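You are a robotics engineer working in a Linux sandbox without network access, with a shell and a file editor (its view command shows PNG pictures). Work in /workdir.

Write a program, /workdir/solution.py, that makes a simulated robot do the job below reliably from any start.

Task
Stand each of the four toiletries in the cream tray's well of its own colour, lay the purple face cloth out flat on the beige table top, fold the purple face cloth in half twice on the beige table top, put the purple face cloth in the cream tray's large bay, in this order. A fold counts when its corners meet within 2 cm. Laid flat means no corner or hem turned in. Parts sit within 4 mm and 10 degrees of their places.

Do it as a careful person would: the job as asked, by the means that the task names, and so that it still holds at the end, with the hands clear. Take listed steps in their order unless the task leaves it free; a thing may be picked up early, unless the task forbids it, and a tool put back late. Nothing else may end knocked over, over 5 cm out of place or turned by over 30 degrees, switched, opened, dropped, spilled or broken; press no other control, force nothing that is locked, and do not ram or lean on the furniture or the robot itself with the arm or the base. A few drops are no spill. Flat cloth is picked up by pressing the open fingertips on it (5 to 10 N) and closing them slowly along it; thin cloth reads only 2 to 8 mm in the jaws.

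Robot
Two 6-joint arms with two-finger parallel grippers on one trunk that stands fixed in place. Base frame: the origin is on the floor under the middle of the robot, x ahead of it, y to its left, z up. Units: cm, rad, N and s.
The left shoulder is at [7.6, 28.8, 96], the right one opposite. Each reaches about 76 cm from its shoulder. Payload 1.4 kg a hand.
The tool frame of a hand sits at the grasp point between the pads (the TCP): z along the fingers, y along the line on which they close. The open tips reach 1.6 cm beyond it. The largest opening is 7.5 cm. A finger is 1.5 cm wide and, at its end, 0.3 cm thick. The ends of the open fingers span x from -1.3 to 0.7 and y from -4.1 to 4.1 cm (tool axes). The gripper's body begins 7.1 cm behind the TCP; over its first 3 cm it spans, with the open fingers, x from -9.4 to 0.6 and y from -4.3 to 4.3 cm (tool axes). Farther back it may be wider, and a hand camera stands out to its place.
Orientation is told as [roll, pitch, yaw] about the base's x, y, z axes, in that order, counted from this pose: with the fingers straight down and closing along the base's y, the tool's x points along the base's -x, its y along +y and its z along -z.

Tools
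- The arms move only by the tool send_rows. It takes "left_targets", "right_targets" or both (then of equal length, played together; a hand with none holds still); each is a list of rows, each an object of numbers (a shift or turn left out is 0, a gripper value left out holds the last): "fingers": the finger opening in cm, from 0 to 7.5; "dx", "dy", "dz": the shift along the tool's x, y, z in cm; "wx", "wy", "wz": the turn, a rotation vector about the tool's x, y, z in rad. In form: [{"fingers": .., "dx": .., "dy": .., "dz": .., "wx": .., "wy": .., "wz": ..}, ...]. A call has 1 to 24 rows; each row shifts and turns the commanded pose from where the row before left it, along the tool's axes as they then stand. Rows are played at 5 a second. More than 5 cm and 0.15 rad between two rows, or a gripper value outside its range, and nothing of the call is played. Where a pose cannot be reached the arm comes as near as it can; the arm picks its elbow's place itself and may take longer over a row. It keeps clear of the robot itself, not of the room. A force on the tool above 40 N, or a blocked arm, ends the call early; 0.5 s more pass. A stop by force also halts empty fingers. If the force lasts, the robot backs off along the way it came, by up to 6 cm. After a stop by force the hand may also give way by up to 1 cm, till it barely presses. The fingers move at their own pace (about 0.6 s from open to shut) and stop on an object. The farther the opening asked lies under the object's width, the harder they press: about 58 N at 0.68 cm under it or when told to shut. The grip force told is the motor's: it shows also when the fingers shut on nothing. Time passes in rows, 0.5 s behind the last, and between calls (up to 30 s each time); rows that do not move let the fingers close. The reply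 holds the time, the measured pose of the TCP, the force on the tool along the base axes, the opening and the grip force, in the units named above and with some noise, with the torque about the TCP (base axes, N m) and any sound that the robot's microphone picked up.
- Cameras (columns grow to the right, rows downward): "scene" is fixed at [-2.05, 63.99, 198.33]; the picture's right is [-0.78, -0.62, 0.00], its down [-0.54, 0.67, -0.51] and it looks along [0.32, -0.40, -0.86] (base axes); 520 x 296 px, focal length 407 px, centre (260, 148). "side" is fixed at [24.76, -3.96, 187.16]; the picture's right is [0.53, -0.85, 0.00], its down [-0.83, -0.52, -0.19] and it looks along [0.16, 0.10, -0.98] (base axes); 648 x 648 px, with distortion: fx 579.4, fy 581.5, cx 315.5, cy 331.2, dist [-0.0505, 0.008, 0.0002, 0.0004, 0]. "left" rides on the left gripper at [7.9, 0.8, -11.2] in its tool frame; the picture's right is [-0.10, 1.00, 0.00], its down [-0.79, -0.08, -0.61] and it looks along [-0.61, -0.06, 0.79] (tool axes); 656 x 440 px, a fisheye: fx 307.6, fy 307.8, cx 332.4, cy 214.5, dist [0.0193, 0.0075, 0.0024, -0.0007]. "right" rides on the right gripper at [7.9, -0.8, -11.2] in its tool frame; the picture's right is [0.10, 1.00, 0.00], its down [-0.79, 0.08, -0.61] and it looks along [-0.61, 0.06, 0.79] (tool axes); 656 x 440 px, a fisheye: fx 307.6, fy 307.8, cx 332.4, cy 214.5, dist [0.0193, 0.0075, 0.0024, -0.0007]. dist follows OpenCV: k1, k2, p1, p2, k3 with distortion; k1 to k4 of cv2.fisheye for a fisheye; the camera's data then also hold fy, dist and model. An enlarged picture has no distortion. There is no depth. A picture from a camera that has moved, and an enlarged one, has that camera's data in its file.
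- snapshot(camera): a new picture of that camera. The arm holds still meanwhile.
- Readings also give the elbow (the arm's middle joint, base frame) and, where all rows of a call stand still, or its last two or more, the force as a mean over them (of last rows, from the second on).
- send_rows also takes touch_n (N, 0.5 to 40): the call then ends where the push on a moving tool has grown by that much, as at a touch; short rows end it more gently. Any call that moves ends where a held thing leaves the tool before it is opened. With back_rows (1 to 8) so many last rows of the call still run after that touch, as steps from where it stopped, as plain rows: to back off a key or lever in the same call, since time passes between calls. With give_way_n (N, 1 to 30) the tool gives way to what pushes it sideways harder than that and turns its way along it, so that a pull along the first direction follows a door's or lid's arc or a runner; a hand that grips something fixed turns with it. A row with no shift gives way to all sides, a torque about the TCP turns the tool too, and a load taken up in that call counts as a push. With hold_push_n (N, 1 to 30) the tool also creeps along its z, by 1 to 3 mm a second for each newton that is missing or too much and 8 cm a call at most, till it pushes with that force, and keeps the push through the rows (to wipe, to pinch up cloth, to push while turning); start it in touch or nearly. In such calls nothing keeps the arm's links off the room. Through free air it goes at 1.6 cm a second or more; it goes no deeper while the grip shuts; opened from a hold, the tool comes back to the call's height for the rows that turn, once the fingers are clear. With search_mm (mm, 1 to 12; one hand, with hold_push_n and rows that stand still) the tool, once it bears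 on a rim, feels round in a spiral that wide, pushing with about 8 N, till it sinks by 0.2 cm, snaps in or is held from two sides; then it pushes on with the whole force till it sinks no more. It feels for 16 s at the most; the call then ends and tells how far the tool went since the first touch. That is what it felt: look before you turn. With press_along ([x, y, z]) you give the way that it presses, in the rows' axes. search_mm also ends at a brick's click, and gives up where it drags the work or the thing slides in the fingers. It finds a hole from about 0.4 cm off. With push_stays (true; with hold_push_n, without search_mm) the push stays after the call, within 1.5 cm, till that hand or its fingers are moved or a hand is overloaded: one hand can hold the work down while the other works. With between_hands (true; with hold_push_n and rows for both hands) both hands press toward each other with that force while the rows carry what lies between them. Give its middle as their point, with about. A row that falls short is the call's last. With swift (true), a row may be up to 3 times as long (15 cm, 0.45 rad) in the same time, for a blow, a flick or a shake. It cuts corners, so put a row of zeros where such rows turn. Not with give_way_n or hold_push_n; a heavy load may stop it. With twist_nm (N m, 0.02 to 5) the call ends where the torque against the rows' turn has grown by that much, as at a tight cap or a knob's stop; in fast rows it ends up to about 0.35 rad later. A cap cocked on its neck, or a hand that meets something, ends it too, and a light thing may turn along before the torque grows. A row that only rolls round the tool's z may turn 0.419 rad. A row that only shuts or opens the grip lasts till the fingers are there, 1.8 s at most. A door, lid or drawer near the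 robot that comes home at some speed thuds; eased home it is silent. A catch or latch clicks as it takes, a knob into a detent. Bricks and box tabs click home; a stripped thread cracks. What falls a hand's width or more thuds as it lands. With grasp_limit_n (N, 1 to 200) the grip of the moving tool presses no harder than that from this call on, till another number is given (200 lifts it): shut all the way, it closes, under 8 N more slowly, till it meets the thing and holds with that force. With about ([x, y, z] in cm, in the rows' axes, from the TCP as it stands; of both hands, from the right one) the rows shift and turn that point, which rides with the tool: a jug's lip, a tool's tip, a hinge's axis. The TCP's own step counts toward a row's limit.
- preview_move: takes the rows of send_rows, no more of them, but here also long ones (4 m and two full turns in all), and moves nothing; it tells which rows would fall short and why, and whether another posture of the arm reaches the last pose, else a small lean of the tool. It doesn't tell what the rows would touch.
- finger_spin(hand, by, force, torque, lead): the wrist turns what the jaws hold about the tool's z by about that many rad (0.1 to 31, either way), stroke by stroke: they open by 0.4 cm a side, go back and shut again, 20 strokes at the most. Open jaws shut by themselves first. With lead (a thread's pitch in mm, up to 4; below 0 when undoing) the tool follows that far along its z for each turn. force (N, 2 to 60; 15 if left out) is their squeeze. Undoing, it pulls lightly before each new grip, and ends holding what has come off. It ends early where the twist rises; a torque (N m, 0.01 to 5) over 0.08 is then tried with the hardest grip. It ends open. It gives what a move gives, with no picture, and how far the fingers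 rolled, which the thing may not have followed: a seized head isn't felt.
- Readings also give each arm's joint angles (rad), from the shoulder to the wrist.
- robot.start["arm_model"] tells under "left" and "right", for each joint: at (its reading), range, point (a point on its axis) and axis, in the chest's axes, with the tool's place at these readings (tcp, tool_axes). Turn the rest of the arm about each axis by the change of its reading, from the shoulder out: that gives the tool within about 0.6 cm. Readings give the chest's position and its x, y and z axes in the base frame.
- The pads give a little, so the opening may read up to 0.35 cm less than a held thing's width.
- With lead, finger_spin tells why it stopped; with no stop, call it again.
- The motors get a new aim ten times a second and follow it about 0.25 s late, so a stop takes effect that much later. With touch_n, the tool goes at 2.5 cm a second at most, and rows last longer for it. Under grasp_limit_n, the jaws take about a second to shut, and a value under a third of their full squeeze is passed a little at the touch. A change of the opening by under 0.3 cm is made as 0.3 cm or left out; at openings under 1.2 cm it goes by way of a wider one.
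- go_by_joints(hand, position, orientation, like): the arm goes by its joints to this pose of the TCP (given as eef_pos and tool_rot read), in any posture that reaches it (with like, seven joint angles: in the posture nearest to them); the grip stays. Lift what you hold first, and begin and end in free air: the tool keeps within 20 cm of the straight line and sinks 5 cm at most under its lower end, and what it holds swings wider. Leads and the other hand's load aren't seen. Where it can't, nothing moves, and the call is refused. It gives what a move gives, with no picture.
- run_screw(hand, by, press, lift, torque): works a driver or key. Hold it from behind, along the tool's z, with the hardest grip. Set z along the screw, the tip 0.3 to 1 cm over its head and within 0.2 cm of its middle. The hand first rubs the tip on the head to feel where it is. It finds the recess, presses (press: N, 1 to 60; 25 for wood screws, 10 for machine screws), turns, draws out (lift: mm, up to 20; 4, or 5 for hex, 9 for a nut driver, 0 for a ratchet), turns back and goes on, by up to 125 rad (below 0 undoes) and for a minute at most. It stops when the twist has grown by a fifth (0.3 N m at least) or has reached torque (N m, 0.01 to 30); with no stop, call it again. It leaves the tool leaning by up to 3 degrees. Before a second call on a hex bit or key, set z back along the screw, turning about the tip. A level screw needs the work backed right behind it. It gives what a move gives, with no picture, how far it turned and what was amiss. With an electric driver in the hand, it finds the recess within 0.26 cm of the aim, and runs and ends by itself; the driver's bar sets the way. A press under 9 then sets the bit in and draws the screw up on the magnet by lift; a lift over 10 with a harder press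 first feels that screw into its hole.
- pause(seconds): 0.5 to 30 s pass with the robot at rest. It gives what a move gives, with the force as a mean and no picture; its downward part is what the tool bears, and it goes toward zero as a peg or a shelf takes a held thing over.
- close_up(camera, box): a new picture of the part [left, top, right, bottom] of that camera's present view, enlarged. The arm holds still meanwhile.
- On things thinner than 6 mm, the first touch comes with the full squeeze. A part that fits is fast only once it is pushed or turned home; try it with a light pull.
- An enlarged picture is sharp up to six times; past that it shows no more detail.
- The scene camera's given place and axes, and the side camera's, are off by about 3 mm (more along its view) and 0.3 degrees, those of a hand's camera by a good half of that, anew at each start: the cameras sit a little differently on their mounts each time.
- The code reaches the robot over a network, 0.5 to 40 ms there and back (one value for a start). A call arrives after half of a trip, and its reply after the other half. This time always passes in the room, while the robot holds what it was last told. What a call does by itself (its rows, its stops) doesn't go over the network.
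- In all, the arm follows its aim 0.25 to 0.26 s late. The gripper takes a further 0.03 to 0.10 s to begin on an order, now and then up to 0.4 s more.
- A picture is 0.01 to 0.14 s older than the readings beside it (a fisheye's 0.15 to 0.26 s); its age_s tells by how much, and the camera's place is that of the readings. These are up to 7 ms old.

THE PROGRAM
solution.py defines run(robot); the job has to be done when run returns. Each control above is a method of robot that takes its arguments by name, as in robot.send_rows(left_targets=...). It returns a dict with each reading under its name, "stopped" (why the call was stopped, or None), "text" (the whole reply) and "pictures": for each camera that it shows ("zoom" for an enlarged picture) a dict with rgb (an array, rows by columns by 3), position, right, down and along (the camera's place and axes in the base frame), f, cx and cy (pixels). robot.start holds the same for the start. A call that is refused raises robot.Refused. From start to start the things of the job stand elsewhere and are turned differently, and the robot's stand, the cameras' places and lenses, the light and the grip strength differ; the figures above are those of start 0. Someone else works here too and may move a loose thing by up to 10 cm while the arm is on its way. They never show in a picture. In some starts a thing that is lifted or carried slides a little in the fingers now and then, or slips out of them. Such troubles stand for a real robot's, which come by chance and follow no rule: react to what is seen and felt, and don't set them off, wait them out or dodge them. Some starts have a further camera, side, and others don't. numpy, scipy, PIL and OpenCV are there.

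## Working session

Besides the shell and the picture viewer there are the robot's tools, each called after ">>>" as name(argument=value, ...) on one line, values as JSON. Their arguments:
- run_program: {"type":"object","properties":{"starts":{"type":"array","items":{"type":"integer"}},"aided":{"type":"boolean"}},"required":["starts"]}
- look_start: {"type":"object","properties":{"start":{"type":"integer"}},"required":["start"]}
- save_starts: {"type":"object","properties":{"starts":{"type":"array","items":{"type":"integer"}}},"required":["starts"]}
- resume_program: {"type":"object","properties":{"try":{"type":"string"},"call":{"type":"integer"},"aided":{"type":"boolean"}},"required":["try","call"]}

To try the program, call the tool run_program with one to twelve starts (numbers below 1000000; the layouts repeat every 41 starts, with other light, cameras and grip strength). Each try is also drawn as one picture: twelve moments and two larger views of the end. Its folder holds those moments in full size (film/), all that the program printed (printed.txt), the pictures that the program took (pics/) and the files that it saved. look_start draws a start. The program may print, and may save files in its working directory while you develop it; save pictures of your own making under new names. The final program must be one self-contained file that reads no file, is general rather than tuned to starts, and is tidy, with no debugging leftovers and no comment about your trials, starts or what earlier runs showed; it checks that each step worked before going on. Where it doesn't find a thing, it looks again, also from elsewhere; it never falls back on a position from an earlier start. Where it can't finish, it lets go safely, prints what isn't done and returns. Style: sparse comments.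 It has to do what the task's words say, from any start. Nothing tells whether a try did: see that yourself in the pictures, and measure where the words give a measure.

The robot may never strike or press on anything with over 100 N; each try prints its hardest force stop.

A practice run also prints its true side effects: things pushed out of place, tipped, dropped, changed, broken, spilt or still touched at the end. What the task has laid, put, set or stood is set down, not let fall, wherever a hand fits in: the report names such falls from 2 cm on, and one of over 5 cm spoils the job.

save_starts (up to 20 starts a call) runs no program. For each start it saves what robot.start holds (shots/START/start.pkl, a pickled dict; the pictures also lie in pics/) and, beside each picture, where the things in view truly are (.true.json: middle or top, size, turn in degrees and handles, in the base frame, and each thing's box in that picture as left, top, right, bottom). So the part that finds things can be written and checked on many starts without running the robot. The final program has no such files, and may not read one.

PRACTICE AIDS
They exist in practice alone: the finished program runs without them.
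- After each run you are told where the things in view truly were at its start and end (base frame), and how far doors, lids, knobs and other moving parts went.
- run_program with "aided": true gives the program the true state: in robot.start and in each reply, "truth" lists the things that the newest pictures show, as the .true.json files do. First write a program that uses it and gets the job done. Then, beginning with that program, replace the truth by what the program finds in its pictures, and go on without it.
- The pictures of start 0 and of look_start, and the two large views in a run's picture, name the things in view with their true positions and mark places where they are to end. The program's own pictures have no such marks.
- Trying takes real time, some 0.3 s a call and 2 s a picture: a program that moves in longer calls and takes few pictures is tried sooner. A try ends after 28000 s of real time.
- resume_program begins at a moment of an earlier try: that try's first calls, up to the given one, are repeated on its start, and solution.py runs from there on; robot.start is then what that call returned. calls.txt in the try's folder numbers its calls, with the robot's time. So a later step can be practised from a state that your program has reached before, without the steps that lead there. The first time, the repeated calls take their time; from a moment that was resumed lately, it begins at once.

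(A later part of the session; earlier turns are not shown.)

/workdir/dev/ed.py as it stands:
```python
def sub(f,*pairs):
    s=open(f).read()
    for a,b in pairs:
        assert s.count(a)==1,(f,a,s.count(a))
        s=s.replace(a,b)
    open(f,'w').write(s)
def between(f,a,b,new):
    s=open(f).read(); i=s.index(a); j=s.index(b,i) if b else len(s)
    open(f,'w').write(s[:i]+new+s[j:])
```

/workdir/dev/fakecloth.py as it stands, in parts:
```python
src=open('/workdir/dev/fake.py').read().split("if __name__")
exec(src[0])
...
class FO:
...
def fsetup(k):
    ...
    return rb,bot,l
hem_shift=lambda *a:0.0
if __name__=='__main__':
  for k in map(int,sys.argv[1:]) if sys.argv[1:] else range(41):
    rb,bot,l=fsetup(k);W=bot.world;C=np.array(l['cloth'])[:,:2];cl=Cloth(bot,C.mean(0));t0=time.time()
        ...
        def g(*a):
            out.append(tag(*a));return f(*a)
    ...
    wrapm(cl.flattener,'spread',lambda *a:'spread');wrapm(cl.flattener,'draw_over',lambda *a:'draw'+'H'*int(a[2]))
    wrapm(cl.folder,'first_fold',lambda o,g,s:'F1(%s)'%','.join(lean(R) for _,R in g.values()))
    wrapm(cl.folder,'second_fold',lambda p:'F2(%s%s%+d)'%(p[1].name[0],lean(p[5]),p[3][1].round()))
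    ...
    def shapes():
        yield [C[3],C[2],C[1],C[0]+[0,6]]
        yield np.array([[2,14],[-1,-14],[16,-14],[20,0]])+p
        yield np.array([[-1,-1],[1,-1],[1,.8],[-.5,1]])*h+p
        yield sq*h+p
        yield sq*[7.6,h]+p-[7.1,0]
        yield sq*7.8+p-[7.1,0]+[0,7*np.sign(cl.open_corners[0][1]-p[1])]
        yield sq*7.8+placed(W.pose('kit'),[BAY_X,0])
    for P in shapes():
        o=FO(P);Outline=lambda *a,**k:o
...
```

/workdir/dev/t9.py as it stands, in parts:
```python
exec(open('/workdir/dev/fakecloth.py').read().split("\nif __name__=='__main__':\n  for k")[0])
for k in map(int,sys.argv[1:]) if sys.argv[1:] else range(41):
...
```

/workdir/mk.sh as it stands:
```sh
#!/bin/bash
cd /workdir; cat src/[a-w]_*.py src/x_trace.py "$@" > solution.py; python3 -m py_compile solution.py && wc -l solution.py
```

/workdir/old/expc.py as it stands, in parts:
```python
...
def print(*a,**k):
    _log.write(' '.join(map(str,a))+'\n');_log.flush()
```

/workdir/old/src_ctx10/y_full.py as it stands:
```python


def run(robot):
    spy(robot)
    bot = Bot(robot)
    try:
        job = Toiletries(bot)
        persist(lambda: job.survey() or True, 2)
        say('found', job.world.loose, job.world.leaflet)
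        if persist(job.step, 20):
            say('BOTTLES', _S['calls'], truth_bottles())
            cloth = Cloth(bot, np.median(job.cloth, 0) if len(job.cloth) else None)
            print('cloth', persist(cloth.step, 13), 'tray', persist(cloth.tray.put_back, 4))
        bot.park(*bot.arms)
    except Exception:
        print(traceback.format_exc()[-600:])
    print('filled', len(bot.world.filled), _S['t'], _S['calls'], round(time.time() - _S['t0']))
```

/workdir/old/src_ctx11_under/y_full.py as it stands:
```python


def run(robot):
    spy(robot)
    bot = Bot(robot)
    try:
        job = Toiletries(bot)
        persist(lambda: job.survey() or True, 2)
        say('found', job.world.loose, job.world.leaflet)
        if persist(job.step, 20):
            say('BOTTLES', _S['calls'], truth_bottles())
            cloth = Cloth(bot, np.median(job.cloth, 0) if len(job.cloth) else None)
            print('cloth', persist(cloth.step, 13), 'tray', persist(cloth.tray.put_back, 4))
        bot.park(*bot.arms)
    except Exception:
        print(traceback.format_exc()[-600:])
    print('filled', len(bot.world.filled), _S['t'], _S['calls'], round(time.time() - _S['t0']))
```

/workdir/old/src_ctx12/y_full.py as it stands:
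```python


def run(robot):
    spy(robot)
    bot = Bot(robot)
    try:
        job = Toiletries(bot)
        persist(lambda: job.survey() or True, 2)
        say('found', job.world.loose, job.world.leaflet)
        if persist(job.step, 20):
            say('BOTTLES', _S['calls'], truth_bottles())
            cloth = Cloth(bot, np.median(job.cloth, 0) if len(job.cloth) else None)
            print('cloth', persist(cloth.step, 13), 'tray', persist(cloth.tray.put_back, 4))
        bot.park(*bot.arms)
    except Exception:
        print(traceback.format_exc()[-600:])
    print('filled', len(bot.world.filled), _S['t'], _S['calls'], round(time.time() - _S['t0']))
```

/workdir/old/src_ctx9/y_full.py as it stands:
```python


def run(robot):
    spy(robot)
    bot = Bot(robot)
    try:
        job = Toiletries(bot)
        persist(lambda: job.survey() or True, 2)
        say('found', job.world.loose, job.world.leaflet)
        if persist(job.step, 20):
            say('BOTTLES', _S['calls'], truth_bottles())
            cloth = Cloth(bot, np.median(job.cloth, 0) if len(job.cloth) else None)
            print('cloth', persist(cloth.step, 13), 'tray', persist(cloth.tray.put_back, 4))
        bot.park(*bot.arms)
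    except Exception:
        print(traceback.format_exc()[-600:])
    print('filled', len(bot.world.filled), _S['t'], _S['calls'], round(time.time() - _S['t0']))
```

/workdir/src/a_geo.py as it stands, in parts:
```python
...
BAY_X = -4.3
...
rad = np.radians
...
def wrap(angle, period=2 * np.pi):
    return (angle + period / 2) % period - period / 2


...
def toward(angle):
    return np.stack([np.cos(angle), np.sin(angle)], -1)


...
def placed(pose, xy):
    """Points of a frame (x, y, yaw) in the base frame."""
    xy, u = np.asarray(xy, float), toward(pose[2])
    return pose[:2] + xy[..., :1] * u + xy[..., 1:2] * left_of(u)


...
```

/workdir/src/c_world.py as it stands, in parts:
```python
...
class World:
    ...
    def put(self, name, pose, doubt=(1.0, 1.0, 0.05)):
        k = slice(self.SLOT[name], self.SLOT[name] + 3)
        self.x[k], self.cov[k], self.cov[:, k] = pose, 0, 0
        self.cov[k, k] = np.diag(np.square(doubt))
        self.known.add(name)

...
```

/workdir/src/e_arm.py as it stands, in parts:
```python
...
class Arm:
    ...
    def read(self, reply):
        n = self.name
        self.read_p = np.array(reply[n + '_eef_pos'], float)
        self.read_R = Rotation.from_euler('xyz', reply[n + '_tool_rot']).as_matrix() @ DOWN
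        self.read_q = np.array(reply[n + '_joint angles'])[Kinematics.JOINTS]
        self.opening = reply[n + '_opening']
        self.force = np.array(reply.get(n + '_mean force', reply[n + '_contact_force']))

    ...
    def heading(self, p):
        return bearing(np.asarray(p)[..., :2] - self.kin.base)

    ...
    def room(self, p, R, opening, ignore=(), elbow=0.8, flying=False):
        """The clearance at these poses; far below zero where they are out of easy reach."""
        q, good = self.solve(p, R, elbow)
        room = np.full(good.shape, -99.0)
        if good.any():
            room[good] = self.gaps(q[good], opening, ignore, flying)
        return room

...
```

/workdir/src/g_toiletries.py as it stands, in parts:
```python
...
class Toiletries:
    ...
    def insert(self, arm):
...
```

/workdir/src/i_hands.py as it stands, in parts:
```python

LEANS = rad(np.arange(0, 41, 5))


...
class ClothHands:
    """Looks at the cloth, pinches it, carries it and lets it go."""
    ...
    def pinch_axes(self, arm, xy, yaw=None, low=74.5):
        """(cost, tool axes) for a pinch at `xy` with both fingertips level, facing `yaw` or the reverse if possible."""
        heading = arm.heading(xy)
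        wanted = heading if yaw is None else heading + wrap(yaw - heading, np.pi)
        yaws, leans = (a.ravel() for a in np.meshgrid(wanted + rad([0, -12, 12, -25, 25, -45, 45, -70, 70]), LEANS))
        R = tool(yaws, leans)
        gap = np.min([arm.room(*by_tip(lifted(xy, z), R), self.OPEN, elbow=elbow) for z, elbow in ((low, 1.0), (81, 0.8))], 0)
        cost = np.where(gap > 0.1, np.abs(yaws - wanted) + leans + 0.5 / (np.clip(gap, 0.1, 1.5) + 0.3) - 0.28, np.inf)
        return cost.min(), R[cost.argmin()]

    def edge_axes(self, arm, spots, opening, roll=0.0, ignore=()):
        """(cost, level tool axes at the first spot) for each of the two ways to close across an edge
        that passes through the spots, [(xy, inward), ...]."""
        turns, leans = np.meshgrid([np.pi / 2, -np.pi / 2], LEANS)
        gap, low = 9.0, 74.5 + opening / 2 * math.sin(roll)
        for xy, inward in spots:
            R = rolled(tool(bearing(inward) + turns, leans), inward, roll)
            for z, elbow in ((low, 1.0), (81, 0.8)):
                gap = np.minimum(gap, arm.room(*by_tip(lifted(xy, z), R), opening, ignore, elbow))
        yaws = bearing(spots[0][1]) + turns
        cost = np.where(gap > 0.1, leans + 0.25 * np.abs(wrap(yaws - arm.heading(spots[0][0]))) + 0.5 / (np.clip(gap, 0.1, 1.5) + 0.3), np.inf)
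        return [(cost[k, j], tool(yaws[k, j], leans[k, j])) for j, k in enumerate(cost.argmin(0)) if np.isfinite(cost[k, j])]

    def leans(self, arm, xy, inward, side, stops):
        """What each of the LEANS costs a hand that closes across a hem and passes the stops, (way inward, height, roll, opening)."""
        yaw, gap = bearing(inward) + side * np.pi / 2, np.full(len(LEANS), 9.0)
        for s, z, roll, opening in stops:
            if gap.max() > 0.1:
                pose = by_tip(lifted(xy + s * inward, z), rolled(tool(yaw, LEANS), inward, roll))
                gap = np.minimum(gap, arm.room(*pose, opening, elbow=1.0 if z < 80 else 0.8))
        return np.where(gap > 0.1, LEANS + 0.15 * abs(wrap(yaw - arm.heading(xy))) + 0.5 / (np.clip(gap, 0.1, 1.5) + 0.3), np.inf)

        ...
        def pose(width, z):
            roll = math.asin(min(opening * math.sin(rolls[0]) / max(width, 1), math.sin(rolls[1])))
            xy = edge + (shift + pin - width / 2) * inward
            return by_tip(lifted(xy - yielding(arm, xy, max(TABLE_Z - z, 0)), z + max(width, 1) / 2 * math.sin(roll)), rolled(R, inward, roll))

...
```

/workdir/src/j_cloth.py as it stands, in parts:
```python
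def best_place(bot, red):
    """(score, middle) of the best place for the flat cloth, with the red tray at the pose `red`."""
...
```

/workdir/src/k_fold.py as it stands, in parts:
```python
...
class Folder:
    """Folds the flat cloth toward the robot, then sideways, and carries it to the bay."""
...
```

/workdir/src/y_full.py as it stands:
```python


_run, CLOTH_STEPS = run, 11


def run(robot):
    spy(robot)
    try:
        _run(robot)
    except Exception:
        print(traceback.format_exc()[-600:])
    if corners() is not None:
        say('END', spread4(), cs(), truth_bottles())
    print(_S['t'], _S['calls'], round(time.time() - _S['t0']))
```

```bash
cd /workdir && export OMP_NUM_THREADS=1 && python3 - <<'E'
exec(open('dev/ed.py').read())
sub('dev/fakecloth.py',("lambda o,g,s:'F1(%s)'%','.join(lean(R) for _,R in g.values())","lambda g,c,e,s:'F1(%s x%.0f s%d)'%(','.join(lean(R) for _,R in g.values()),e[0],s)"),
("        yield sq*[7.6,h]+p-[7.1,0]\n","        yield sq*[7.6,h]+cl.open_corners.mean(0)+[7.4,0] if len(cl.open_corners) else sq*h+p\n"),
("        yield sq*7.8+p-[7.1,0]+[0,7*np.sign(cl.open_corners[0][1]-p[1])]\n","        yield sq*7.8+cl.open_corners[0]+[7.8,-7.8*np.sign(cl.open_corners[0][1]-p[1])] if len(cl.open_corners) else sq*h+p\n"),
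("        yield sq*7.8+placed(W.pose('kit'),[BAY_X,0])\n","        yield placed(W.pose('kit'),sq*7.8+[BAY_X,0])\n"),
("hem_shift=lambda *a:0.0\n","hem_shift=lambda *a:0.0\nlower_length=lambda *a:None\n"))
E
cd dev && timeout 560 python3 fakecloth.py 2>&1 | sed -e 's/spread/sp/g' | cut -c1-200; cat /tmp/fake.txt
```

```text
0 [43.5 -7.5] -3.4 slide[ 0. -7.] 0.2 draw sp sp sp sp sp drawH slide[0. 7.] 216 10s
1 [43.5 11. ] -5.3 slide[  0. -13.] 1.1 draw sp sp F1(0,10 x46 s1) F2(l9+1) stow(l0 in0 body-13 R29 c0.9) DONE slide[ 0. 13.] 205 10s
2 [44.5 -2.5] -6.6 slide[  0. -12.] -0.0 draw sp sp F1(0,0 x46 s1) F2(r0+1) stow(l0 in0 body106 R29 c0.7) DONE slide[ 0. 12.] 200 10s
3 [43.5  8.5] -2.0 slide[ 0. -8.] 0.9 sp sp sp F1(0,4 x46 s1) F2(l15+1) stow(l0 in0 body0 R29 c1.0) DONE slide[0. 8.] 218 11s
4 [44.5  0. ] -1.9 slide[ 0. -8.] 1.3 draw sp sp F1(0,0 x46 s1) F2(r0+1) stow(l0 in0 body101 R29 c0.7) DONE slide[0. 8.] 197 9s
5 [43.5 -4. ] -5.0 slide[ 0. -7.] -1.7 draw sp sp F1(0,0 x44 s0) F2(l0-1) stow(l4 in0 body100 R30 c0.8) DONE slide[0. 7.] 208 7s
6 [44.5  0. ] 1.3 1.3 draw sp sp F1(0,0 x46 s0) F2(l0-1) stow(l0 in0 body11 R29 c0.9) DONE 171 8s
7 [46.5  2.5] -6.2 slide[  0. -12.] -0.0 sp sp sp F1(0,0 x46 s0) F2(l0-1) stow(l0 in0 body102 R30 c0.6) DONE slide[ 0. 12.] 219 10s
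8 [44.5  1. ] -1.0 slide[  0. -10.] 1.4 draw sp sp F1(0,0 x46 s0) F2(l0-1) stow(l0 in0 body9 R20 c1.5) DONE slide[ 0. 10.] 196 11s
9 [42.5 13. ] -6.6 slide[  0. -12.] 0.6 sp sp sp F1(0,15 x46 s1) F2(l4+1) stow(l0 in0 body4 R31 c1.3) DONE slide[ 0. 12.] 224 13s
10 [42.5 -0.5] 1.0 1.0 sp sp sp F1(0,0 x46 s1) F2(r0+1) stow(l0 in0 body9 R29 c0.9) DONE 181 11s
11 [44.5  2.5] 1.2 1.2 draw sp sp F1(0,0 x46 s0) F2(l0-1) stow(l0 in0 body96 R30 c0.7) DONE 181 14s
12 [42.5 12.5] 0.9 0.9 draw sp sp F1(0,9 x46 s0) F2(l0-1) stow(l0 in0 body99 R29 c0.7) DONE 182 14s
13 [44.5 -7.5] 0.4 slide[ 0. -2.] 1.1 draw sp sp F1(0,0 x46 s1) F2(r0+1) stow(l0 in0 body15 R29 c0.9) DONE slide[0. 2.] 190 11s
14 [ 42.5 -10. ] -4.4 slide[  0. -13.] 0.8 draw sp sp F1(4,0 x46 s1) F2(r0+1) stow(l0 in0 body-9 R29 c0.9) DONE slide[ 0. 13.] 191 13s
15 [42.5  6. ] -1.7 slide[  0. -10.] 0.9 sp sp sp F1(0,0 x46 s0) F2(l0-1) stow(l0 in0 body12 R29 c0.9) DONE slide[ 0. 10.] 216 14s
16 [43.5 11. ] -2.3 slide[  0. -10.] 1.1 draw sp sp F1(0,10 x46 s1) F2(l9+1) stow(l0 in0 body1 R29 c1.0) DONE slide[ 0. 10.] 208 15s
17 [42.5  8.5] -2.4 slide[ 0. -8.] 0.0 sp sp sp F1(0,4 x46 s1) F2(l15+1) stow(l0 in0 body-9 R29 c1.0) DONE slide[0. 8.] 219 12s
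18 [44.5  0.5] 0.7 slide[ 0. -4.] 1.2 draw sp sp F1(0,0 x46 s0) F2(l0-1) stow(l0 in0 body99 R29 c0.6) DONE slide[0. 4.] 197 13s
19 [42.5  5.5] 0.5 slide[  0. -10.] 1.2 sp sp sp F1(0,0 x46 s1) F2(r0+1) stow(l0 in-90 body12 R9 c2.3) DONE slide[ 0. 10.] 218 13s
20 [44.5  1.5] 0.5 slide[  0. -12.] 1.4 sp sp sp F1(0,0 x46 s0) F2(l0-1) stow(l0 in0 body3 R30 c0.9) DONE slide[ 0. 12.] 203 16s
21 [42.5 13. ] -5.0 slide[ 0. -8.] 0.6 draw sp sp F1(0,15 x46 s0) F2(l0-1) stow(l0 in0 body21 R29 c1.0) DONE slide[0. 8.] 209 12s
22 [44.5  4.5] -3.7 slide[  0. -11.] 1.2 sp sp sp F1(0,0 x46 s0) F2(l0-1) stow(l0 in0 body78 R30 c0.7) DONE slide[ 0. 11.] 207 9s
23 [43.5  6. ] -0.1 slide[  0. -10.] 1.3 sp sp sp F1(0,0 x46 s1) F2(r0+1) stow(l0 in-90 body10 R29 c1.2) DONE slide[ 0. 10.] 215 11s
24 [42.5 12.5] -0.7 -0.7 draw sp sp F1(0,9 x46 s0) F2(l0-1) stow(l0 in0 body89 R29 c0.7) DONE 184 17s
25 [44.5 -4. ] -1.4 slide[ 0. -6.] 1.2 draw sp sp sp sp sp drawH slide[0. 6.] 213 13s
26 [44.5 -6. ] -3.1 slide[ 0. -9.] 1.1 draw sp sp F1(0,0 x46 s1) F2(r0+1) stow(l24 in-90 body-82 R30 c2.4) DONE slide[0. 9.] 190 12s
27 [42.5 12.5] -0.9 slide[ 0. -8.] -0.1 sp sp sp F1(0,9 x46 s0) F2(l0-1) stow(l0 in0 body85 R29 c0.8) DONE slide[0. 8.] 212 11s
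28 [44.5 -8. ] 1.1 1.1 draw sp sp F1(0,0 x46 s1) F2(r0+1) stow(l0 in0 body10 R30 c0.9) DONE 167 11s
29 [42.5 13.5] 0.5 0.5 sp sp sp F1(0,15 x46 s1) F2(l4+1) stow(l0 in0 body10 R9 c2.0) DONE 197 13s
30 [43.5 -3. ] -4.9 slide[  0. -10.] -0.1 sp sp sp F1(0,0 x46 s0) F2(l0-1) stow(l4 in0 body71 R29 c0.9) DONE slide[ 0. 10.] 222 13s
31 [44.5  8.5] 1.0 1.0 sp sp sp F1(0,4 x46 s0) F2(l0-1) stow(l0 in0 body86 R29 c0.7) DONE 184 11s
32 [44.5  1. ] 0.5 slide[ 0. -7.] 1.4 sp sp sp F1(0,0 x46 s0) F2(l0-1) stow(l0 in0 body79 R29 c0.7) DONE slide[0. 7.] 201 12s
33 [44.5  5.5] 1.0 1.0 sp sp sp F1(0,0 x46 s0) F2(l0-1) stow(l0 in0 body163 R9 c1.9) DONE 191 13s
34 [42.5 13.5] 0.5 0.5 draw sp sp F1(0,15 x46 s1) F2(l4+1) stow(l0 in0 body-11 R20 c1.5) DONE 185 11s
35 [44.5  5. ] 1.3 1.3 draw sp sp F1(0,0 x46 s0) F2(l0-1) stow(l0 in0 body178 R10 c1.9) DONE 180 11s
36 [44.5 -6. ] 1.1 1.1 draw sp sp F1(0,0 x46 s1) F2(r0+1) stow(l0 in0 body10 R30 c0.9) DONE 166 10s
37 [42.5  1. ] 0.3 slide[ 0. -5.] 1.0 sp sp sp F1(0,0 x46 s1) F2(r0+1) stow(l0 in-90 body-5 R29 c1.3) DONE slide[0. 5.] 213 10s
38 [44.5  0.5] -1.9 slide[ 0. -8.] 1.3 draw sp sp F1(0,0 x46 s0) F2(l0-1) stow(l0 in0 body91 R29 c0.7) DONE slide[0. 8.] 204 14s
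39 [44.5  5.5] 0.4 slide[ 0. -8.] 1.3 draw sp sp F1(0,0 x46 s0) F2(l0-1) stow(l0 in0 body65 R29 c0.8) DONE slide[0. 8.] 206 11s
40 [42.5 -8.5] -5.5 slide[ 0. -8.] -1.3 draw sp sp F1(4,0 x46 s0) F2(r15-1) stow(l15 in0 body-12 R29 c1.4) DONE slide[0. 8.] 201 10s
0 pL34 gR15[35  0] gL9 oR10[35 -6] oL9 bR34 156 79 10s
1 pL9 gL9 oL15 bL15 120 59 3s
2 pL9 gL29 oL15 bL29 119 56 3s
3 pL15 gL9 oL15 bL24 126 59 3s
4 pL20 gL34 oL29 bR10[35  0] bL10 136 69 6s
5 pL20 gL34 oL29 bR9[35  0] bL15 136 67 7s
6 gR9[35  0] gL10 oR9[35  0] oL10 pR10[35  0] pL10 bR9[35  6] bL15 190 98 25s
7 pL10 gL20 oL9 bL25 119 56 4s
8 pL15 gL25 oL24 bR9[35  6] bL10 138 69 7s
9 pL10 gL9 oL15 bL29 120 59 5s
10 gR34 oR9[35  0] oL10 pR10[35  0] pL10 bR9[35  6] bL15 171 86 21s
11 pL34 gR9[35  6] gL20 oR9[35  6] oL24 bR9[35  6] bL24 183 90 14s
12 pL10 gL20 oL15 bL30 134 63 5s
13 gR29 oR9[41 -3] oL10 pR9[41 -3] pL10 bR10[35  0] bL24 168 85 22s
14 pR29 gR20 oR34 bR9[32  3] bL9 120 64 9s
15 pL9 gL9 oL15 bL20 115 57 5s
16 pL9 gL15 oL9 bL24 120 58 5s
17 pL9 gL20 oL10 bL24 125 59 6s
18 pL24 oL35 gR9[35  6] gL15 bR9[35  6] bL20 161 78 16s
19 pL9 gL15 oL10 bL24 130 61 5s
20 pL15 gL24 oL20 bL34 116 57 5s
21 pL9 gL9 oL20 bL39 126 61 8s
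22 pL9 gL15 oL15 bL24 121 59 6s
23 pL15 gL20 oL15 bL29 124 59 6s
24 pL9 gL20 oL9 bL24 131 62 6s
25 pL34 gR15[35  6] gL10 oR9[35  6] oL10 bR10[35  6] bL10 175 89 16s
26 pL29 gR14[41  3] gL10 oL34 bR34 144 72 10s
27 pL29 gL20 oL39 bL50 122 58 12s
28 gR29 oR9[35 -6] oL9 pR9[41  0] pL9 bR10[35 -6] bL24 174 86 21s
29 pL24 gL4 oL15 bL20 128 60 6s
30 pL9 gL29 oL20 bR34 130 62 6s
31 pL24 gR9[35  0] gL10 oL34 bR9[35  6] bL34 161 76 10s
32 pL20 gL34 oL30 bR9[35  6] bL10 144 70 9s
33 pL15 gL34 oL29 bR9[35  0] bL9 149 72 11s
34 pL9 gL15 oL9 bL25 124 59 5s
35 pL29 oR9[35  0] oL10 gR9[35  0] gL5 bR9[35  0] bL10 174 88 22s
36 gR29 oR10[41  3] oL10 pR9[35  3] pL9 bR9[35  3] bL24 172 86 27s
37 pL15 gL34 oL20 bR9[35  6] bL9 142 68 11s
38 pL15 gL29 oL29 bR9[35  6] bL10 138 68 8s
39 pL9 gL20 oL9 bL24 131 62 5s
40 pL29 oR9[35 -6] oL9 bR9[35 -6] bL9 gR9[35 -6] gL29 172 86 25s
```

```bash
cd /workdir/dev && export OMP_NUM_THREADS=1 && cat > /tmp/f1.py <<'E'
import sys; sys.path.insert(0,'/workdir/dev')
exec(open('/workdir/dev/fakecloth.py').read().rsplit("if __name__",1)[0])
for k,dy in ((0,-7),(25,-6)):
    rb,bot,l=fsetup(k);W=bot.world;W.put('red',W.pose('red')+[0,dy,0]);hands=ClothHands(bot);F=Folder(hands)
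    p=best_place(bot,W.pose('red'))[1];print(k,p,'kit',W.pose('kit'),'red',W.pose('red'),W.leaflet,W.pose('table'))
    for arm,o in zip(bot.arms,(1,-1)):
        for side in (1,-1):
            xy=p+[-1,o*12.4]
            print(arm.name,side,hands.leans(arm,xy,toward(0),side,[(0,74.5,0,3.5),(0,81,0,3.5)]).round(1),[hands.leans(arm,np.array([45.5,xy[1]]),toward(0),side,[(s,z,0,3.5)]).min().round(1) for s,z in F.HANG[::2]])
E
python3 /tmp/f1.py
```

```text
0 [43.5 -7. ] kit [49.3  29.2  -2.88] red [ 36.98 -33.4   -1.45] [81. 25.  0.] [64.5 23.   0. ]
left 1 [inf inf inf inf inf inf inf inf inf] [np.float64(inf), np.float64(inf), np.float64(inf)]
left -1 [inf inf inf inf inf inf inf inf inf] [np.float64(0.4), np.float64(0.4), np.float64(0.6)]
right 1 [0.5 0.6 0.6 0.7 0.8 0.9 1.  1.1 1.3] [np.float64(0.5), np.float64(0.5), np.float64(0.5)]
right -1 [0.6 0.6 0.7 0.8 0.9 1.  inf inf inf] [np.float64(0.6), np.float64(0.6), np.float64(0.6)]
25 [44.5 -3.5] kit [50.6  34.2  -2.91] red [ 36.5  -32.25  -1.29] [82. 22.  0.] [64.5 23.   0. ]
left 1 [0.9 inf inf inf inf inf inf inf inf] [np.float64(inf), np.float64(inf), np.float64(0.7)]
left -1 [inf inf inf inf inf inf inf inf inf] [np.float64(0.4), np.float64(0.4), np.float64(0.5)]
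right 1 [0.5 0.5 0.6 0.7 0.8 0.9 1.  1.1 1.3] [np.float64(0.5), np.float64(0.5), np.float64(0.5)]
right -1 [0.6 0.7 0.7 0.8 0.9 inf inf inf inf] [np.float64(0.6), np.float64(0.6), np.float64(0.6)]
```

```bash
cd /workdir && export OMP_NUM_THREADS=1 && python3 - <<'E'
exec(open('dev/ed.py').read())
sub('src/i_hands.py',('''LEANS = rad(np.arange(0, 41, 5))
''','''LEANS = rad(np.arange(-15, 41, 5))


def awkwardness(lean, gap):
    """What it costs a hand on the table top to lean so and to have only this much room."""
    return np.where(gap > 0.1, np.maximum(lean, -3 * lean) + 0.5 / (np.clip(gap, 0.1, 1.5) + 0.3), np.inf)
'''),
("cost = np.where(gap > 0.1, np.abs(yaws - wanted) + leans + 0.5 / (np.clip(gap, 0.1, 1.5) + 0.3) - 0.28, np.inf)","cost = awkwardness(leans, gap) + np.abs(yaws - wanted) - 0.28"),
("cost = np.where(gap > 0.1, leans + 0.25 * np.abs(wrap(yaws - arm.heading(spots[0][0]))) + 0.5 / (np.clip(gap, 0.1, 1.5) + 0.3), np.inf)","cost = awkwardness(leans, gap) + 0.25 * np.abs(wrap(yaws - arm.heading(spots[0][0])))"),
("return np.where(gap > 0.1, LEANS + 0.15 * abs(wrap(yaw - arm.heading(xy))) + 0.5 / (np.clip(gap, 0.1, 1.5) + 0.3), np.inf)","return awkwardness(LEANS, gap) + 0.15 * abs(wrap(yaw - arm.heading(xy)))"))
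E
cd dev; python3 /tmp/f1.py;  python3 fakecloth.py 0 25 19 26 40 5 2>&1 | sed -e 's/spread/sp/g' | cut -c1-200; sed -n 45,110p ../src/a_geo.py
```

```text
0 [43.5 -7. ] kit [49.3  29.2  -2.88] red [ 36.98 -33.4   -1.45] [81. 25.  0.] [64.5 23.   0. ]
left 1 [inf inf inf inf inf inf inf inf inf inf inf inf] [np.float64(inf), np.float64(inf), np.float64(inf)]
left -1 [inf  1. inf inf inf inf inf inf inf inf inf inf] [np.float64(0.4), np.float64(0.4), np.float64(0.6)]
right 1 [1.3 1.  0.7 0.5 0.6 0.6 0.7 0.8 0.9 1.  1.1 1.3] [np.float64(0.5), np.float64(0.5), np.float64(0.5)]
right -1 [1.3 1.1 0.8 0.6 0.6 0.7 0.8 0.9 1.  inf inf inf] [np.float64(0.6), np.float64(0.6), np.float64(0.6)]
25 [44.5 -3.5] kit [50.6  34.2  -2.91] red [ 36.5  -32.25  -1.29] [82. 22.  0.] [64.5 23.   0. ]
left 1 [inf inf inf 0.9 inf inf inf inf inf inf inf inf] [np.float64(inf), np.float64(0.8), np.float64(0.7)]
left -1 [1.2 1.  0.8 inf inf inf inf inf inf inf inf inf] [np.float64(0.4), np.float64(0.4), np.float64(0.5)]
right 1 [1.2 1.  0.7 0.5 0.5 0.6 0.7 0.8 0.9 1.  1.1 1.3] [np.float64(0.5), np.float64(0.5), np.float64(0.5)]
right -1 [1.4 1.1 0.8 0.6 0.7 0.7 0.8 0.9 inf inf inf inf] [np.float64(0.6), np.float64(0.6), np.float64(0.6)]
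0 [43.5 -7.5] -3.4 slide[ 0. -7.] 0.2 draw sp sp F1(4,0 x44 s1) F2(r0+1) stow(l29 in-90 body-74 R29 c2.2) DONE slide[0. 7.] 189 10s
25 [44.5 -4. ] -1.4 slide[ 0. -6.] 1.2 draw sp sp F1(4,0 x46 s1) F2(r0+1) stow(l20 in-90 body-77 R31 c1.9) DONE slide[0. 6.] 180 10s
19 [42.5  5.5] 0.5 slide[  0. -10.] 1.2 sp sp sp F1(0,0 x46 s1) F2(r0+1) stow(l0 in-90 body12 R9 c2.3) DONE slide[ 0. 10.] 218 13s
26 [44.5 -6. ] -3.1 slide[ 0. -9.] 1.1 draw sp sp F1(0,0 x46 s1) F2(r0+1) stow(l24 in-90 body-82 R30 c2.4) DONE slide[0. 9.] 190 12s
40 [42.5 -8.5] -5.5 slide[ 0. -8.] -1.3 draw sp sp F1(4,0 x46 s0) F2(r15-1) stow(l15 in0 body-12 R29 c1.4) DONE slide[0. 8.] 201 11s
5 [43.5 -4. ] -5.0 slide[ 0. -7.] -1.7 draw sp sp F1(0,0 x44 s0) F2(l0-1) stow(l4 in0 body100 R30 c0.8) DONE slide[0. 7.] 208 14s


def wrap(angle, period=2 * np.pi):
    return (angle + period / 2) % period - period / 2


def bearing(v):
    return np.arctan2(v[..., 1], v[..., 0])


def toward(angle):
    return np.stack([np.cos(angle), np.sin(angle)], -1)


def left_of(v):
    return np.stack([-v[..., 1], v[..., 0]], -1)


def lifted(xy, z):
    xy = np.asarray(xy, float)[..., :2]
    return np.concatenate([xy, np.broadcast_to(z, xy.shape[:-1])[..., None]], -1)


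def placed(pose, xy):
    """Points of a frame (x, y, yaw) in the base frame."""
    xy, u = np.asarray(xy, float), toward(pose[2])
    return pose[:2] + xy[..., :1] * u + xy[..., 1:2] * left_of(u)


def within(pose, xy):
    d, u = np.asarray(xy, float)[..., :2] - pose[:2], toward(pose[2])
    return np.stack([d @ u, d @ left_of(u)], -1)


def box_distance(xy, half):
    d = np.abs(xy) - half
    return norm(np.maximum(d, 0)) + np.minimum(d.max(-1), 0)


def turn(vec):
    vec = np.asarray(vec, float)
    return Rotation.from_rotvec(vec.reshape(-1, 3)).as_matrix().reshape(vec.shape + (3,))


def rotvec(R):
    return Rotation.from_matrix(R.reshape(-1, 3, 3)).as_rotvec().reshape(R.shape[:-1])


def flipped(R):
    return np.swapaxes(R, -1, -2)


def apply(R, v):
    return (R @ np.asarray(v, float)[..., None])[..., 0]


def tool(yaw, lean=0.0, roll=0.0):
    """Fingers down, leaning by `lean` toward the heading `yaw` and by `roll` to its left."""
    yaw, lean, roll = (np.asarray(a, float)[..., None] for a in (yaw, lean, roll))
    return turn(yaw * UP) @ turn(lean * [0, -1, 0]) @ turn(roll * [1, 0, 0]) @ DOWN


def facing(R):
    return bearing(R[..., 1]) - np.pi / 2
```

```bash
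cd /workdir && ./mk.sh src/y_full.py
```

```text
2668 solution.py
```

>>> run_program(starts=[123,128,142,150,133,158], aided=true)

```text
start 123: the program ran to its end; ended at 777 s after 435 calls; force stops 6, the hardest at 41 N; side effects: none; picture: runs/056_start123/film.png
truly, at the start (base frame, cm): cream shower kit tray middle [49.3, 29.2, 75.7], turned -165.0 degrees; shower gel bottle middle [41.4, -29.9, 79.8], turned -83.0 degrees; shampoo bottle middle [40.5, -22.0, 79.3], turned -83.0 degrees; hand cream jar middle [32.5, -22.9, 76.9], turned -83.0 degrees; deodorant stick middle [33.5, -30.8, 78.1], turned -83.0 degrees; purple face cloth middle [67.8, -22.4, 75.9], its own corners [[67.7, -21.0, 74.3], [76.3, -13.6, 74.3], [67.5, -33.0, 74.3], [52.9, -21.9, 74.4]], 36% lying open; beige table top top [64.5, 23.0, 74.0], turned -90.0 degrees; cream tray's large bay top [53.4, 30.3, 74.4], turned -165.0 degrees; red toiletry tray middle [37.0, -26.4, 74.6], turned -83.0 degrees; glass cleaner trigger middle [44.4, -53.6, 108.2], turned to -0.0 degrees (shut 0.0, open 20.0); glass cleaner spray middle [47.8, -54.0, 99.0], turned -6.0 degrees
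truly, at the end (base frame, cm): cream shower kit tray middle [49.3, 29.3, 75.7], turned -165.0 degrees; shower gel bottle middle [42.7, 17.2, 80.3], turned -34.0 degrees; shampoo bottle middle [40.6, 23.1, 79.3], turned -16.0 degrees; hand cream jar middle [38.7, 30.5, 76.9], turned -4.0 degrees; deodorant stick middle [36.7, 37.8, 78.1], turned 24.0 degrees; purple face cloth middle [38.3, -0.8, 75.2], its own corners [[31.0, 6.1, 74.3], [31.9, 5.3, 76.4], [31.5, 6.6, 75.9], [31.7, 7.1, 74.8]], 27% lying open; beige table top top [64.5, 23.0, 74.0], turned -90.0 degrees; cream tray's large bay top [53.4, 30.4, 74.4], turned -165.0 degrees; glass cleaner trigger middle [44.4, -53.6, 108.2], turned to -0.0 degrees (shut 0.0, open 20.0); glass cleaner spray middle [47.8, -54.0, 99.0], turned -6.0 degrees; descaler trigger middle [45.1, -64.2, 108.2], turned to -0.0 degrees (shut 0.0, open 20.0); descaler spray middle [48.4, -63.5, 99.0], turned 13.0 degrees; red toiletry tray middle [36.8, -27.2, 74.6], turned -83.0 degrees; sanitiser trigger middle [57.4, -52.8, 108.2], turned to -0.0 degrees (shut 0.0, open 20.0); toilet gel bottle middle [49.7, -73.9, 97.4], turned 15.0 degrees
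truly, parts that move: glass cleaner trigger turns from 0 (shut) to 20 (open) degrees: -0 at the start, -0 to -0 on the way, -0 at the end; sanitiser trigger turns from 0 (shut) to 20 (open) degrees: -0 at the start, -0 to -0 on the way, -0 at the end; descaler trigger turns from 0 (shut) to 20 (open) degrees: -0 at the start, -0 to -0 on the way, -0 at the end; degreaser trigger turns from 0 (shut) to 20 (open) degrees: -0 at the start, -0 to -0 on the way, -0 at the end; bathroom cleaner trigger turns from 0 (shut) to 20 (open) degrees: -0 at the start, -0 to -0 on the way, -0 at the end
Not done: the cloth does not lie folded twice in the bay.
Not done: not seen standing in its well: blue
777.5 435 1671

start 128: the program ran to its end; ended at 507 s after 305 calls; force stops 2, the hardest at 40 N; side effects: none; picture: runs/056_start128/film.png
truly, at the start (base frame, cm): cream shower kit tray middle [46.2, 29.8, 75.7], turned 10.0 degrees; shower gel bottle middle [35.5, -25.5, 79.8], turned -88.0 degrees; shampoo bottle middle [35.3, -17.5, 79.3], turned -88.0 degrees; hand cream jar middle [27.3, -17.7, 76.9], turned -88.0 degrees; deodorant stick middle [27.5, -25.7, 78.1], turned -88.0 degrees; purple face cloth middle [59.6, -20.8, 75.9], its own corners [[60.1, -19.8, 74.3], [70.1, -14.3, 74.3], [55.0, -31.6, 74.3], [45.9, -17.1, 74.4]], 34% lying open; beige table top top [59.5, 28.0, 74.0], turned -90.0 degrees; cream tray's large bay top [42.0, 29.0, 74.4], turned 10.0 degrees; red toiletry tray middle [31.4, -21.6, 74.6], turned -88.0 degrees; glass cleaner trigger middle [39.4, -48.6, 108.2], turned to -0.0 degrees (shut 0.0, open 20.0); glass cleaner spray middle [42.8, -49.0, 99.0], turned -6.0 degrees; sanitiser trigger middle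 [52.4, -47.8, 108.2], turned to -0.0 degrees (shut 0.0, open 20.0); sanitiser spray middle [55.8, -48.1, 99.0], turned -5.0 degrees; descaler spray middle [43.4, -58.5, 99.0], turned 13.0 degrees
truly, at the end (base frame, cm): cream shower kit tray middle [46.2, 29.9, 75.7], turned 10.0 degrees; shower gel bottle middle [54.0, 43.0, 79.8], turned 35.0 degrees; shampoo bottle middle [55.5, 35.4, 79.3], turned -24.0 degrees; hand cream jar middle [56.8, 27.8, 76.9], turned -25.0 degrees; deodorant stick middle [58.2, 20.4, 78.1], turned -30.0 degrees; purple face cloth middle [41.6, 29.5, 76.3], its own corners [[37.4, 30.5, 74.7], [36.1, 25.5, 75.3], [35.5, 38.4, 75.0], [44.9, 14.0, 77.8]], 31% lying open; beige table top top [59.5, 28.0, 74.0], turned -90.0 degrees; cream tray's large bay top [42.0, 29.2, 74.4], turned 10.0 degrees; glass cleaner trigger middle [39.4, -48.6, 108.2], turned to -0.0 degrees (shut 0.0, open 20.0); glass cleaner spray middle [42.8, -49.0, 99.0], turned -6.0 degrees; descaler trigger middle [40.1, -59.2, 108.2], turned to -0.0 degrees (shut 0.0, open 20.0); descaler spray middle [43.4, -58.5, 99.0], turned 13.0 degrees; toilet gel bottle middle [44.7, -68.9, 97.4], turned 15.0 degrees; red toiletry tray middle [31.3, -22.6, 74.6], turned -88.0 degrees; sanitiser trigger middle [52.4, -47.8, 108.2], turned to -0.0 degrees (shut 0.0, open 20.0); degreaser trigger middle [53.0, -57.6, 108.2], turned to -0.0 degrees (shut 0.0, open 20.0)
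truly, parts that move: glass cleaner trigger turns from 0 (shut) to 20 (open) degrees: -0 at the start, -0 to -0 on the way, -0 at the end; sanitiser trigger turns from 0 (shut) to 20 (open) degrees: -0 at the start, -0 to -0 on the way, -0 at the end; descaler trigger turns from 0 (shut) to 20 (open) degrees: -0 at the start, -0 to -0 on the way, -0 at the end; degreaser trigger turns from 0 (shut) to 20 (open) degrees: -0 at the start, -0 to -0 on the way, -0 at the end; bathroom cleaner trigger turns from 0 (shut) to 20 (open) degrees: -0 at the start, -0 to -0 on the way, -0 at the end; floor cleaner trigger turns from 0 (shut) to 20 (open) degrees: -0 at the start, -0 to -0 on the way, -0 at the end
507.4 305 1309

start 142: the program ran to its end; ended at 561 s after 332 calls; force stops 8, the hardest at 62 N; side effects: none; picture: runs/056_start142/film.png
truly, at the start (base frame, cm): cream shower kit tray middle [35.1, 59.0, 75.7], turned -78.0 degrees; shower gel bottle middle [33.7, -17.7, 79.8], turned -96.0 degrees; shampoo bottle middle [34.5, -9.7, 79.3], turned -96.0 degrees; hand cream jar middle [26.5, -8.9, 76.9], turned -96.0 degrees; deodorant stick middle [25.7, -16.9, 78.1], turned -96.0 degrees; purple face cloth middle [53.9, -16.3, 75.9], its own corners [[53.8, -14.9, 74.3], [63.9, -9.1, 74.3], [51.6, -27.5, 74.3], [39.5, -13.4, 74.4]], 35% lying open; beige table top top [54.5, 33.0, 74.0], turned -90.0 degrees; cream tray's large bay top [34.2, 63.2, 74.4], turned -78.0 degrees; red toiletry tray middle [30.1, -13.3, 74.6], turned -96.0 degrees; glass cleaner spray middle [37.8, -44.0, 99.0], turned -6.0 degrees; glass cleaner trigger middle [34.4, -43.6, 108.2], turned to -0.0 degrees (shut 0.0, open 20.0); sanitiser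 spray middle [50.8, -43.1, 99.0], turned -5.0 degrees
truly, at the end (base frame, cm): cream shower kit tray middle [35.1, 59.0, 75.7], turned -78.0 degrees; shower gel bottle middle [48.5, 51.8, 79.8], turned -9.0 degrees; shampoo bottle middle [41.1, 50.2, 79.3], turned -12.0 degrees; hand cream jar middle [33.6, 48.4, 76.9], turned 74.0 degrees; deodorant stick middle [26.1, 46.7, 78.1], turned 70.0 degrees; purple face cloth middle [39.7, 20.0, 75.2], its own corners [[33.0, 27.3, 74.3], [32.0, 25.6, 76.3], [32.7, 27.2, 75.3], [33.9, 27.8, 74.8]], 27% lying open; beige table top top [54.5, 33.0, 74.0], turned -90.0 degrees; cream tray's large bay top [34.2, 63.2, 74.4], turned -78.0 degrees; glass cleaner trigger middle [34.4, -43.6, 108.2], turned to -0.0 degrees (shut 0.0, open 20.0); glass cleaner spray middle [37.8, -44.0, 99.0], turned -6.0 degrees; descaler trigger middle [35.1, -54.2, 108.2], turned to -0.0 degrees (shut 0.0, open 20.0); descaler spray middle [38.5, -53.5, 99.0], turned 13.0 degrees; toilet gel bottle middle [39.7, -63.9, 97.4], turned 15.0 degrees; sanitiser trigger middle [47.4, -42.8, 108.2], turned to -0.0 degrees (shut 0.0, open 20.0); degreaser trigger middle [48.0, -52.6, 108.2], turned to -0.0 degrees (shut 0.0, open 20.0); sanitiser spray middle [50.8, -43.1, 99.0], turned -5.0 degrees
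truly, parts that move: glass cleaner trigger turns from 0 (shut) to 20 (open) degrees: -0 at the start, -0 to -0 on the way, -0 at the end; sanitiser trigger turns from 0 (shut) to 20 (open) degrees: -0 at the start, -0 to -0 on the way, -0 at the end; bathroom cleaner trigger turns from 0 (shut) to 20 (open) degrees: -0 at the start, -0 to -0 on the way, -0 at the end; degreaser trigger turns from 0 (shut) to 20 (open) degrees: -0 at the start, -0 to -0 on the way, -0 at the end; descaler trigger turns from 0 (shut) to 20 (open) degrees: -0 at the start, -0 to -0 on the way, -0 at the end
Not done: the cloth does not lie folded twice in the bay.
561.4 332 1320

start 150: the program ran to its end; ended at 508 s after 290 calls; force stops 0; side effects: none; picture: runs/056_start150/film.png
truly, at the start (base frame, cm): cream shower kit tray middle [48.9, 56.3, 75.7], turned -5.0 degrees; shower gel bottle middle [44.8, -8.6, 79.8], turned -82.0 degrees; shampoo bottle middle [43.7, -0.6, 79.3], turned -82.0 degrees; hand cream jar middle [35.7, -1.8, 76.9], turned -82.0 degrees; deodorant stick middle [36.9, -9.7, 78.1], turned -82.0 degrees; purple face cloth middle [64.0, 2.3, 75.8], its own corners [[63.8, 3.8, 74.3], [74.0, 9.3, 74.3], [62.0, -10.2, 74.3], [49.1, 5.2, 74.4]], 38% lying open; beige table top top [64.5, 43.0, 74.0], turned -90.0 degrees; cream tray's large bay top [44.6, 56.7, 74.4], turned -5.0 degrees; glass cleaner spray middle [47.8, -34.0, 99.0], turned -6.0 degrees; descaler spray middle [48.5, -43.5, 99.0], turned 13.0 degrees; glass cleaner trigger middle [44.4, -33.6, 108.2], turned to -0.0 degrees (shut 0.0, open 20.0); descaler trigger middle [45.2, -44.2, 108.2], turned to -0.0 degrees (shut 0.0, open 20.0); toilet gel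 bottle middle [49.7, -53.9, 97.4], turned 15.0 degrees; sanitiser trigger middle [57.4, -32.8, 108.2], turned to -0.0 degrees (shut 0.0, open 20.0); degreaser trigger middle [58.0, -42.6, 108.2], turned to -0.0 degrees (shut 0.0, open 20.0); sanitiser spray middle [60.8, -33.1, 99.0], turned -5.0 degrees
truly, at the end (base frame, cm): cream shower kit tray middle [48.9, 56.3, 75.7], turned -5.0 degrees; shower gel bottle middle [60.0, 66.8, 79.8], turned -3.0 degrees; shampoo bottle middle [59.1, 59.2, 79.3], turned -15.0 degrees; hand cream jar middle [58.4, 51.5, 76.9], turned -28.0 degrees; deodorant stick middle [57.8, 44.1, 78.1], turned -15.0 degrees; purple face cloth middle [40.4, 14.2, 74.5], its own corners [[54.5, 29.1, 74.5], [53.6, 0.8, 74.9], [27.4, -0.3, 74.4], [25.0, 26.8, 74.3]], 87% lying open; beige table top top [64.5, 43.0, 74.0], turned -90.0 degrees; cream tray's large bay top [44.6, 56.7, 74.4], turned -5.0 degrees; descaler trigger middle [45.2, -44.2, 108.2], turned to -0.0 degrees (shut 0.0, open 20.0); glass cleaner trigger middle [44.4, -33.6, 108.2], turned to -0.0 degrees (shut 0.0, open 20.0); descaler spray middle [48.5, -43.5, 99.0], turned 13.0 degrees; glass cleaner spray middle [47.8, -34.0, 99.0], turned -6.0 degrees; toilet gel bottle middle [49.7, -53.9, 97.4], turned 15.0 degrees; degreaser trigger middle [58.0, -42.6, 108.2], turned to -0.0 degrees (shut 0.0, open 20.0); sanitiser trigger middle [57.4, -32.8, 108.2], turned to -0.0 degrees (shut 0.0, open 20.0)
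truly, parts that move: glass cleaner trigger turns from 0 (shut) to 20 (open) degrees: -0 at the start, -0 to -0 on the way, -0 at the end; descaler trigger turns from 0 (shut) to 20 (open) degrees: -0 at the start, -0 to -0 on the way, -0 at the end; sanitiser trigger turns from 0 (shut) to 20 (open) degrees: -0 at the start, -0 to -0 on the way, -0 at the end; degreaser trigger turns from 0 (shut) to 20 (open) degrees: -0 at the start, -0 to -0 on the way, -0 at the end; bathroom cleaner trigger turns from 0 (shut) to 20 (open) degrees: -0 at the start, -0 to -0 on the way, -0 at the end
Not done: the cloth does not lie folded twice in the bay.
507.6 290 1570

start 133: the program ran to its end; ended at 597 s after 347 calls; force stops 0; side effects: none; picture: runs/056_start133/film.png
truly, at the start (base frame, cm): cream shower kit tray middle [42.9, 34.6, 75.7], turned -81.0 degrees; shower gel bottle middle [38.7, -31.9, 79.8], turned -73.0 degrees; shampoo bottle middle [36.4, -24.3, 79.3], turned -73.0 degrees; hand cream jar middle [28.7, -26.6, 76.9], turned -73.0 degrees; deodorant stick middle [31.0, -34.3, 78.1], turned -73.0 degrees; purple face cloth middle [59.4, -23.6, 75.9], its own corners [[60.0, -22.0, 74.3], [72.5, -20.6, 74.3], [53.2, -33.4, 74.3], [46.2, -14.2, 74.4]], 40% lying open; beige table top top [59.5, 18.0, 74.0], turned -90.0 degrees; cream tray's large bay top [42.3, 38.9, 74.4], turned -81.0 degrees; red toiletry tray middle [33.7, -29.3, 74.6], turned -73.0 degrees; glass cleaner spray middle [42.8, -59.0, 99.0], turned -6.0 degrees; sanitiser trigger middle [52.4, -57.8, 108.2], turned to -0.0 degrees (shut 0.0, open 20.0); sanitiser spray middle [55.8, -58.1, 99.0], turned -5.0 degrees
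truly, at the end (base frame, cm): cream shower kit tray middle [42.9, 34.6, 75.7], turned -81.0 degrees; shower gel bottle middle [55.7, 26.6, 79.8], turned 18.0 degrees; shampoo bottle middle [48.4, 25.4, 79.3], turned 1.0 degrees; hand cream jar middle [40.8, 24.2, 76.9], turned -90.0 degrees; deodorant stick middle [33.3, 22.9, 78.1], turned 59.0 degrees; purple face cloth middle [40.8, -0.7, 74.4], its own corners [[55.1, -15.2, 74.7], [25.9, -15.3, 74.7], [25.8, 12.8, 74.3], [55.3, 14.4, 75.2]], 97% lying open; beige table top top [59.5, 18.0, 74.0], turned -90.0 degrees; cream tray's large bay top [42.3, 38.9, 74.4], turned -81.0 degrees; glass cleaner trigger middle [39.4, -58.6, 108.2], turned to -0.0 degrees (shut 0.0, open 20.0); glass cleaner spray middle [42.8, -59.0, 99.0], turned -6.0 degrees; red toiletry tray middle [33.7, -29.3, 74.6], turned -73.0 degrees; descaler spray middle [43.4, -68.5, 99.0], turned 13.0 degrees; sanitiser trigger middle [52.4, -57.8, 108.2], turned to -0.0 degrees (shut 0.0, open 20.0); sanitiser spray middle [55.8, -58.1, 99.0], turned -5.0 degrees; toilet gel bottle middle [44.7, -78.9, 97.4], turned 15.0 degrees
truly, parts that move: sanitiser trigger turns from 0 (shut) to 20 (open) degrees: -0 at the start, -0 to -0 on the way, -0 at the end; glass cleaner trigger turns from 0 (shut) to 20 (open) degrees: -0 at the start, -0 to -0 on the way, -0 at the end; descaler trigger turns from 0 (shut) to 20 (open) degrees: -0 at the start, -0 to -0 on the way, -0 at the end; degreaser trigger turns from 0 (shut) to 20 (open) degrees: -0 at the start, -0 to -0 on the way, -0 at the end; bathroom cleaner trigger turns from 0 (shut) to 20 (open) degrees: -0 at the start, -0 to -0 on the way, -0 at the end
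Not done: the cloth does not lie folded twice in the bay.
597.3 347 1792

start 158: the program ran to its end; ended at 639 s after 372 calls; force stops 1, the hardest at 40 N; side effects: none; picture: runs/056_start158/film.png
truly, at the start (base frame, cm): cream shower kit tray middle [39.2, 40.5, 75.7], turned -92.0 degrees; shower gel bottle middle [36.5, -30.9, 79.8], turned -109.0 degrees; shampoo bottle middle [39.0, -23.3, 79.3], turned -109.0 degrees; hand cream jar middle [31.4, -20.8, 76.9], turned -109.0 degrees; deodorant stick middle [28.9, -28.3, 78.1], turned -109.0 degrees; purple face cloth middle [58.8, -30.9, 75.8], its own corners [[58.9, -29.1, 74.3], [70.1, -24.6, 74.3], [53.0, -39.1, 74.3], [43.4, -26.6, 74.4]], 40% lying open; beige table top top [59.5, 18.0, 74.0], turned -90.0 degrees; cream tray's large bay top [39.4, 44.8, 74.4], turned -92.0 degrees; red toiletry tray middle [34.0, -25.8, 74.6], turned -109.0 degrees; glass cleaner spray middle [42.8, -59.0, 99.0], turned -6.0 degrees; glass cleaner trigger middle [39.4, -58.6, 108.2], turned to -0.0 degrees (shut 0.0, open 20.0); sanitiser trigger middle [52.4, -57.8, 108.2], turned to -0.0 degrees (shut 0.0, open 20.0); sanitiser spray middle [55.8, -58.1, 99.0], turned -5.0 degrees
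truly, at the end (base frame, cm): cream shower kit tray middle [39.2, 40.5, 75.7], turned -92.0 degrees; shower gel bottle middle [50.2, 30.0, 79.8], turned -15.0 degrees; shampoo bottle middle [42.7, 30.3, 79.3], turned -28.0 degrees; hand cream jar middle [35.0, 30.7, 76.9], turned -134.0 degrees; deodorant stick middle [27.3, 31.0, 78.1], turned -64.0 degrees; purple face cloth middle [39.5, 4.6, 74.6], its own corners [[32.8, 19.1, 75.5], [33.1, 19.6, 75.1], [32.4, -9.8, 74.6], [33.4, -10.4, 74.6]], 52% lying open; beige table top top [59.5, 18.0, 74.0], turned -90.0 degrees; cream tray's large bay top [39.4, 44.8, 74.4], turned -92.0 degrees; glass cleaner trigger middle [39.4, -58.6, 108.2], turned to -0.0 degrees (shut 0.0, open 20.0); glass cleaner spray middle [42.8, -59.0, 99.0], turned -6.0 degrees; descaler spray middle [43.4, -68.5, 99.0], turned 13.0 degrees; red toiletry tray middle [34.0, -25.8, 74.6], turned -109.0 degrees; sanitiser trigger middle [52.4, -57.8, 108.2], turned to -0.0 degrees (shut 0.0, open 20.0); sanitiser spray middle [55.8, -58.1, 99.0], turned -5.0 degrees; degreaser trigger middle [53.0, -67.6, 108.2], turned to -0.0 degrees (shut 0.0, open 20.0); toilet gel bottle middle [44.7, -78.9, 97.4], turned 15.0 degrees
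truly, parts that move: glass cleaner trigger turns from 0 (shut) to 20 (open) degrees: -0 at the start, -0 to -0 on the way, -0 at the end; sanitiser trigger turns from 0 (shut) to 20 (open) degrees: -0 at the start, -0 to -0 on the way, -0 at the end; descaler trigger turns from 0 (shut) to 20 (open) degrees: -0 at the start, -0 to -0 on the way, -0 at the end; degreaser trigger turns from 0 (shut) to 20 (open) degrees: -0 at the start, -0 to -0 on the way, -0 at the end; bathroom cleaner trigger turns from 0 (shut) to 20 (open) degrees: -0 at the start, -0 to -0 on the way, -0 at the end
Not done: the cloth does not lie folded twice in the bay.
638.9 372 1960
```

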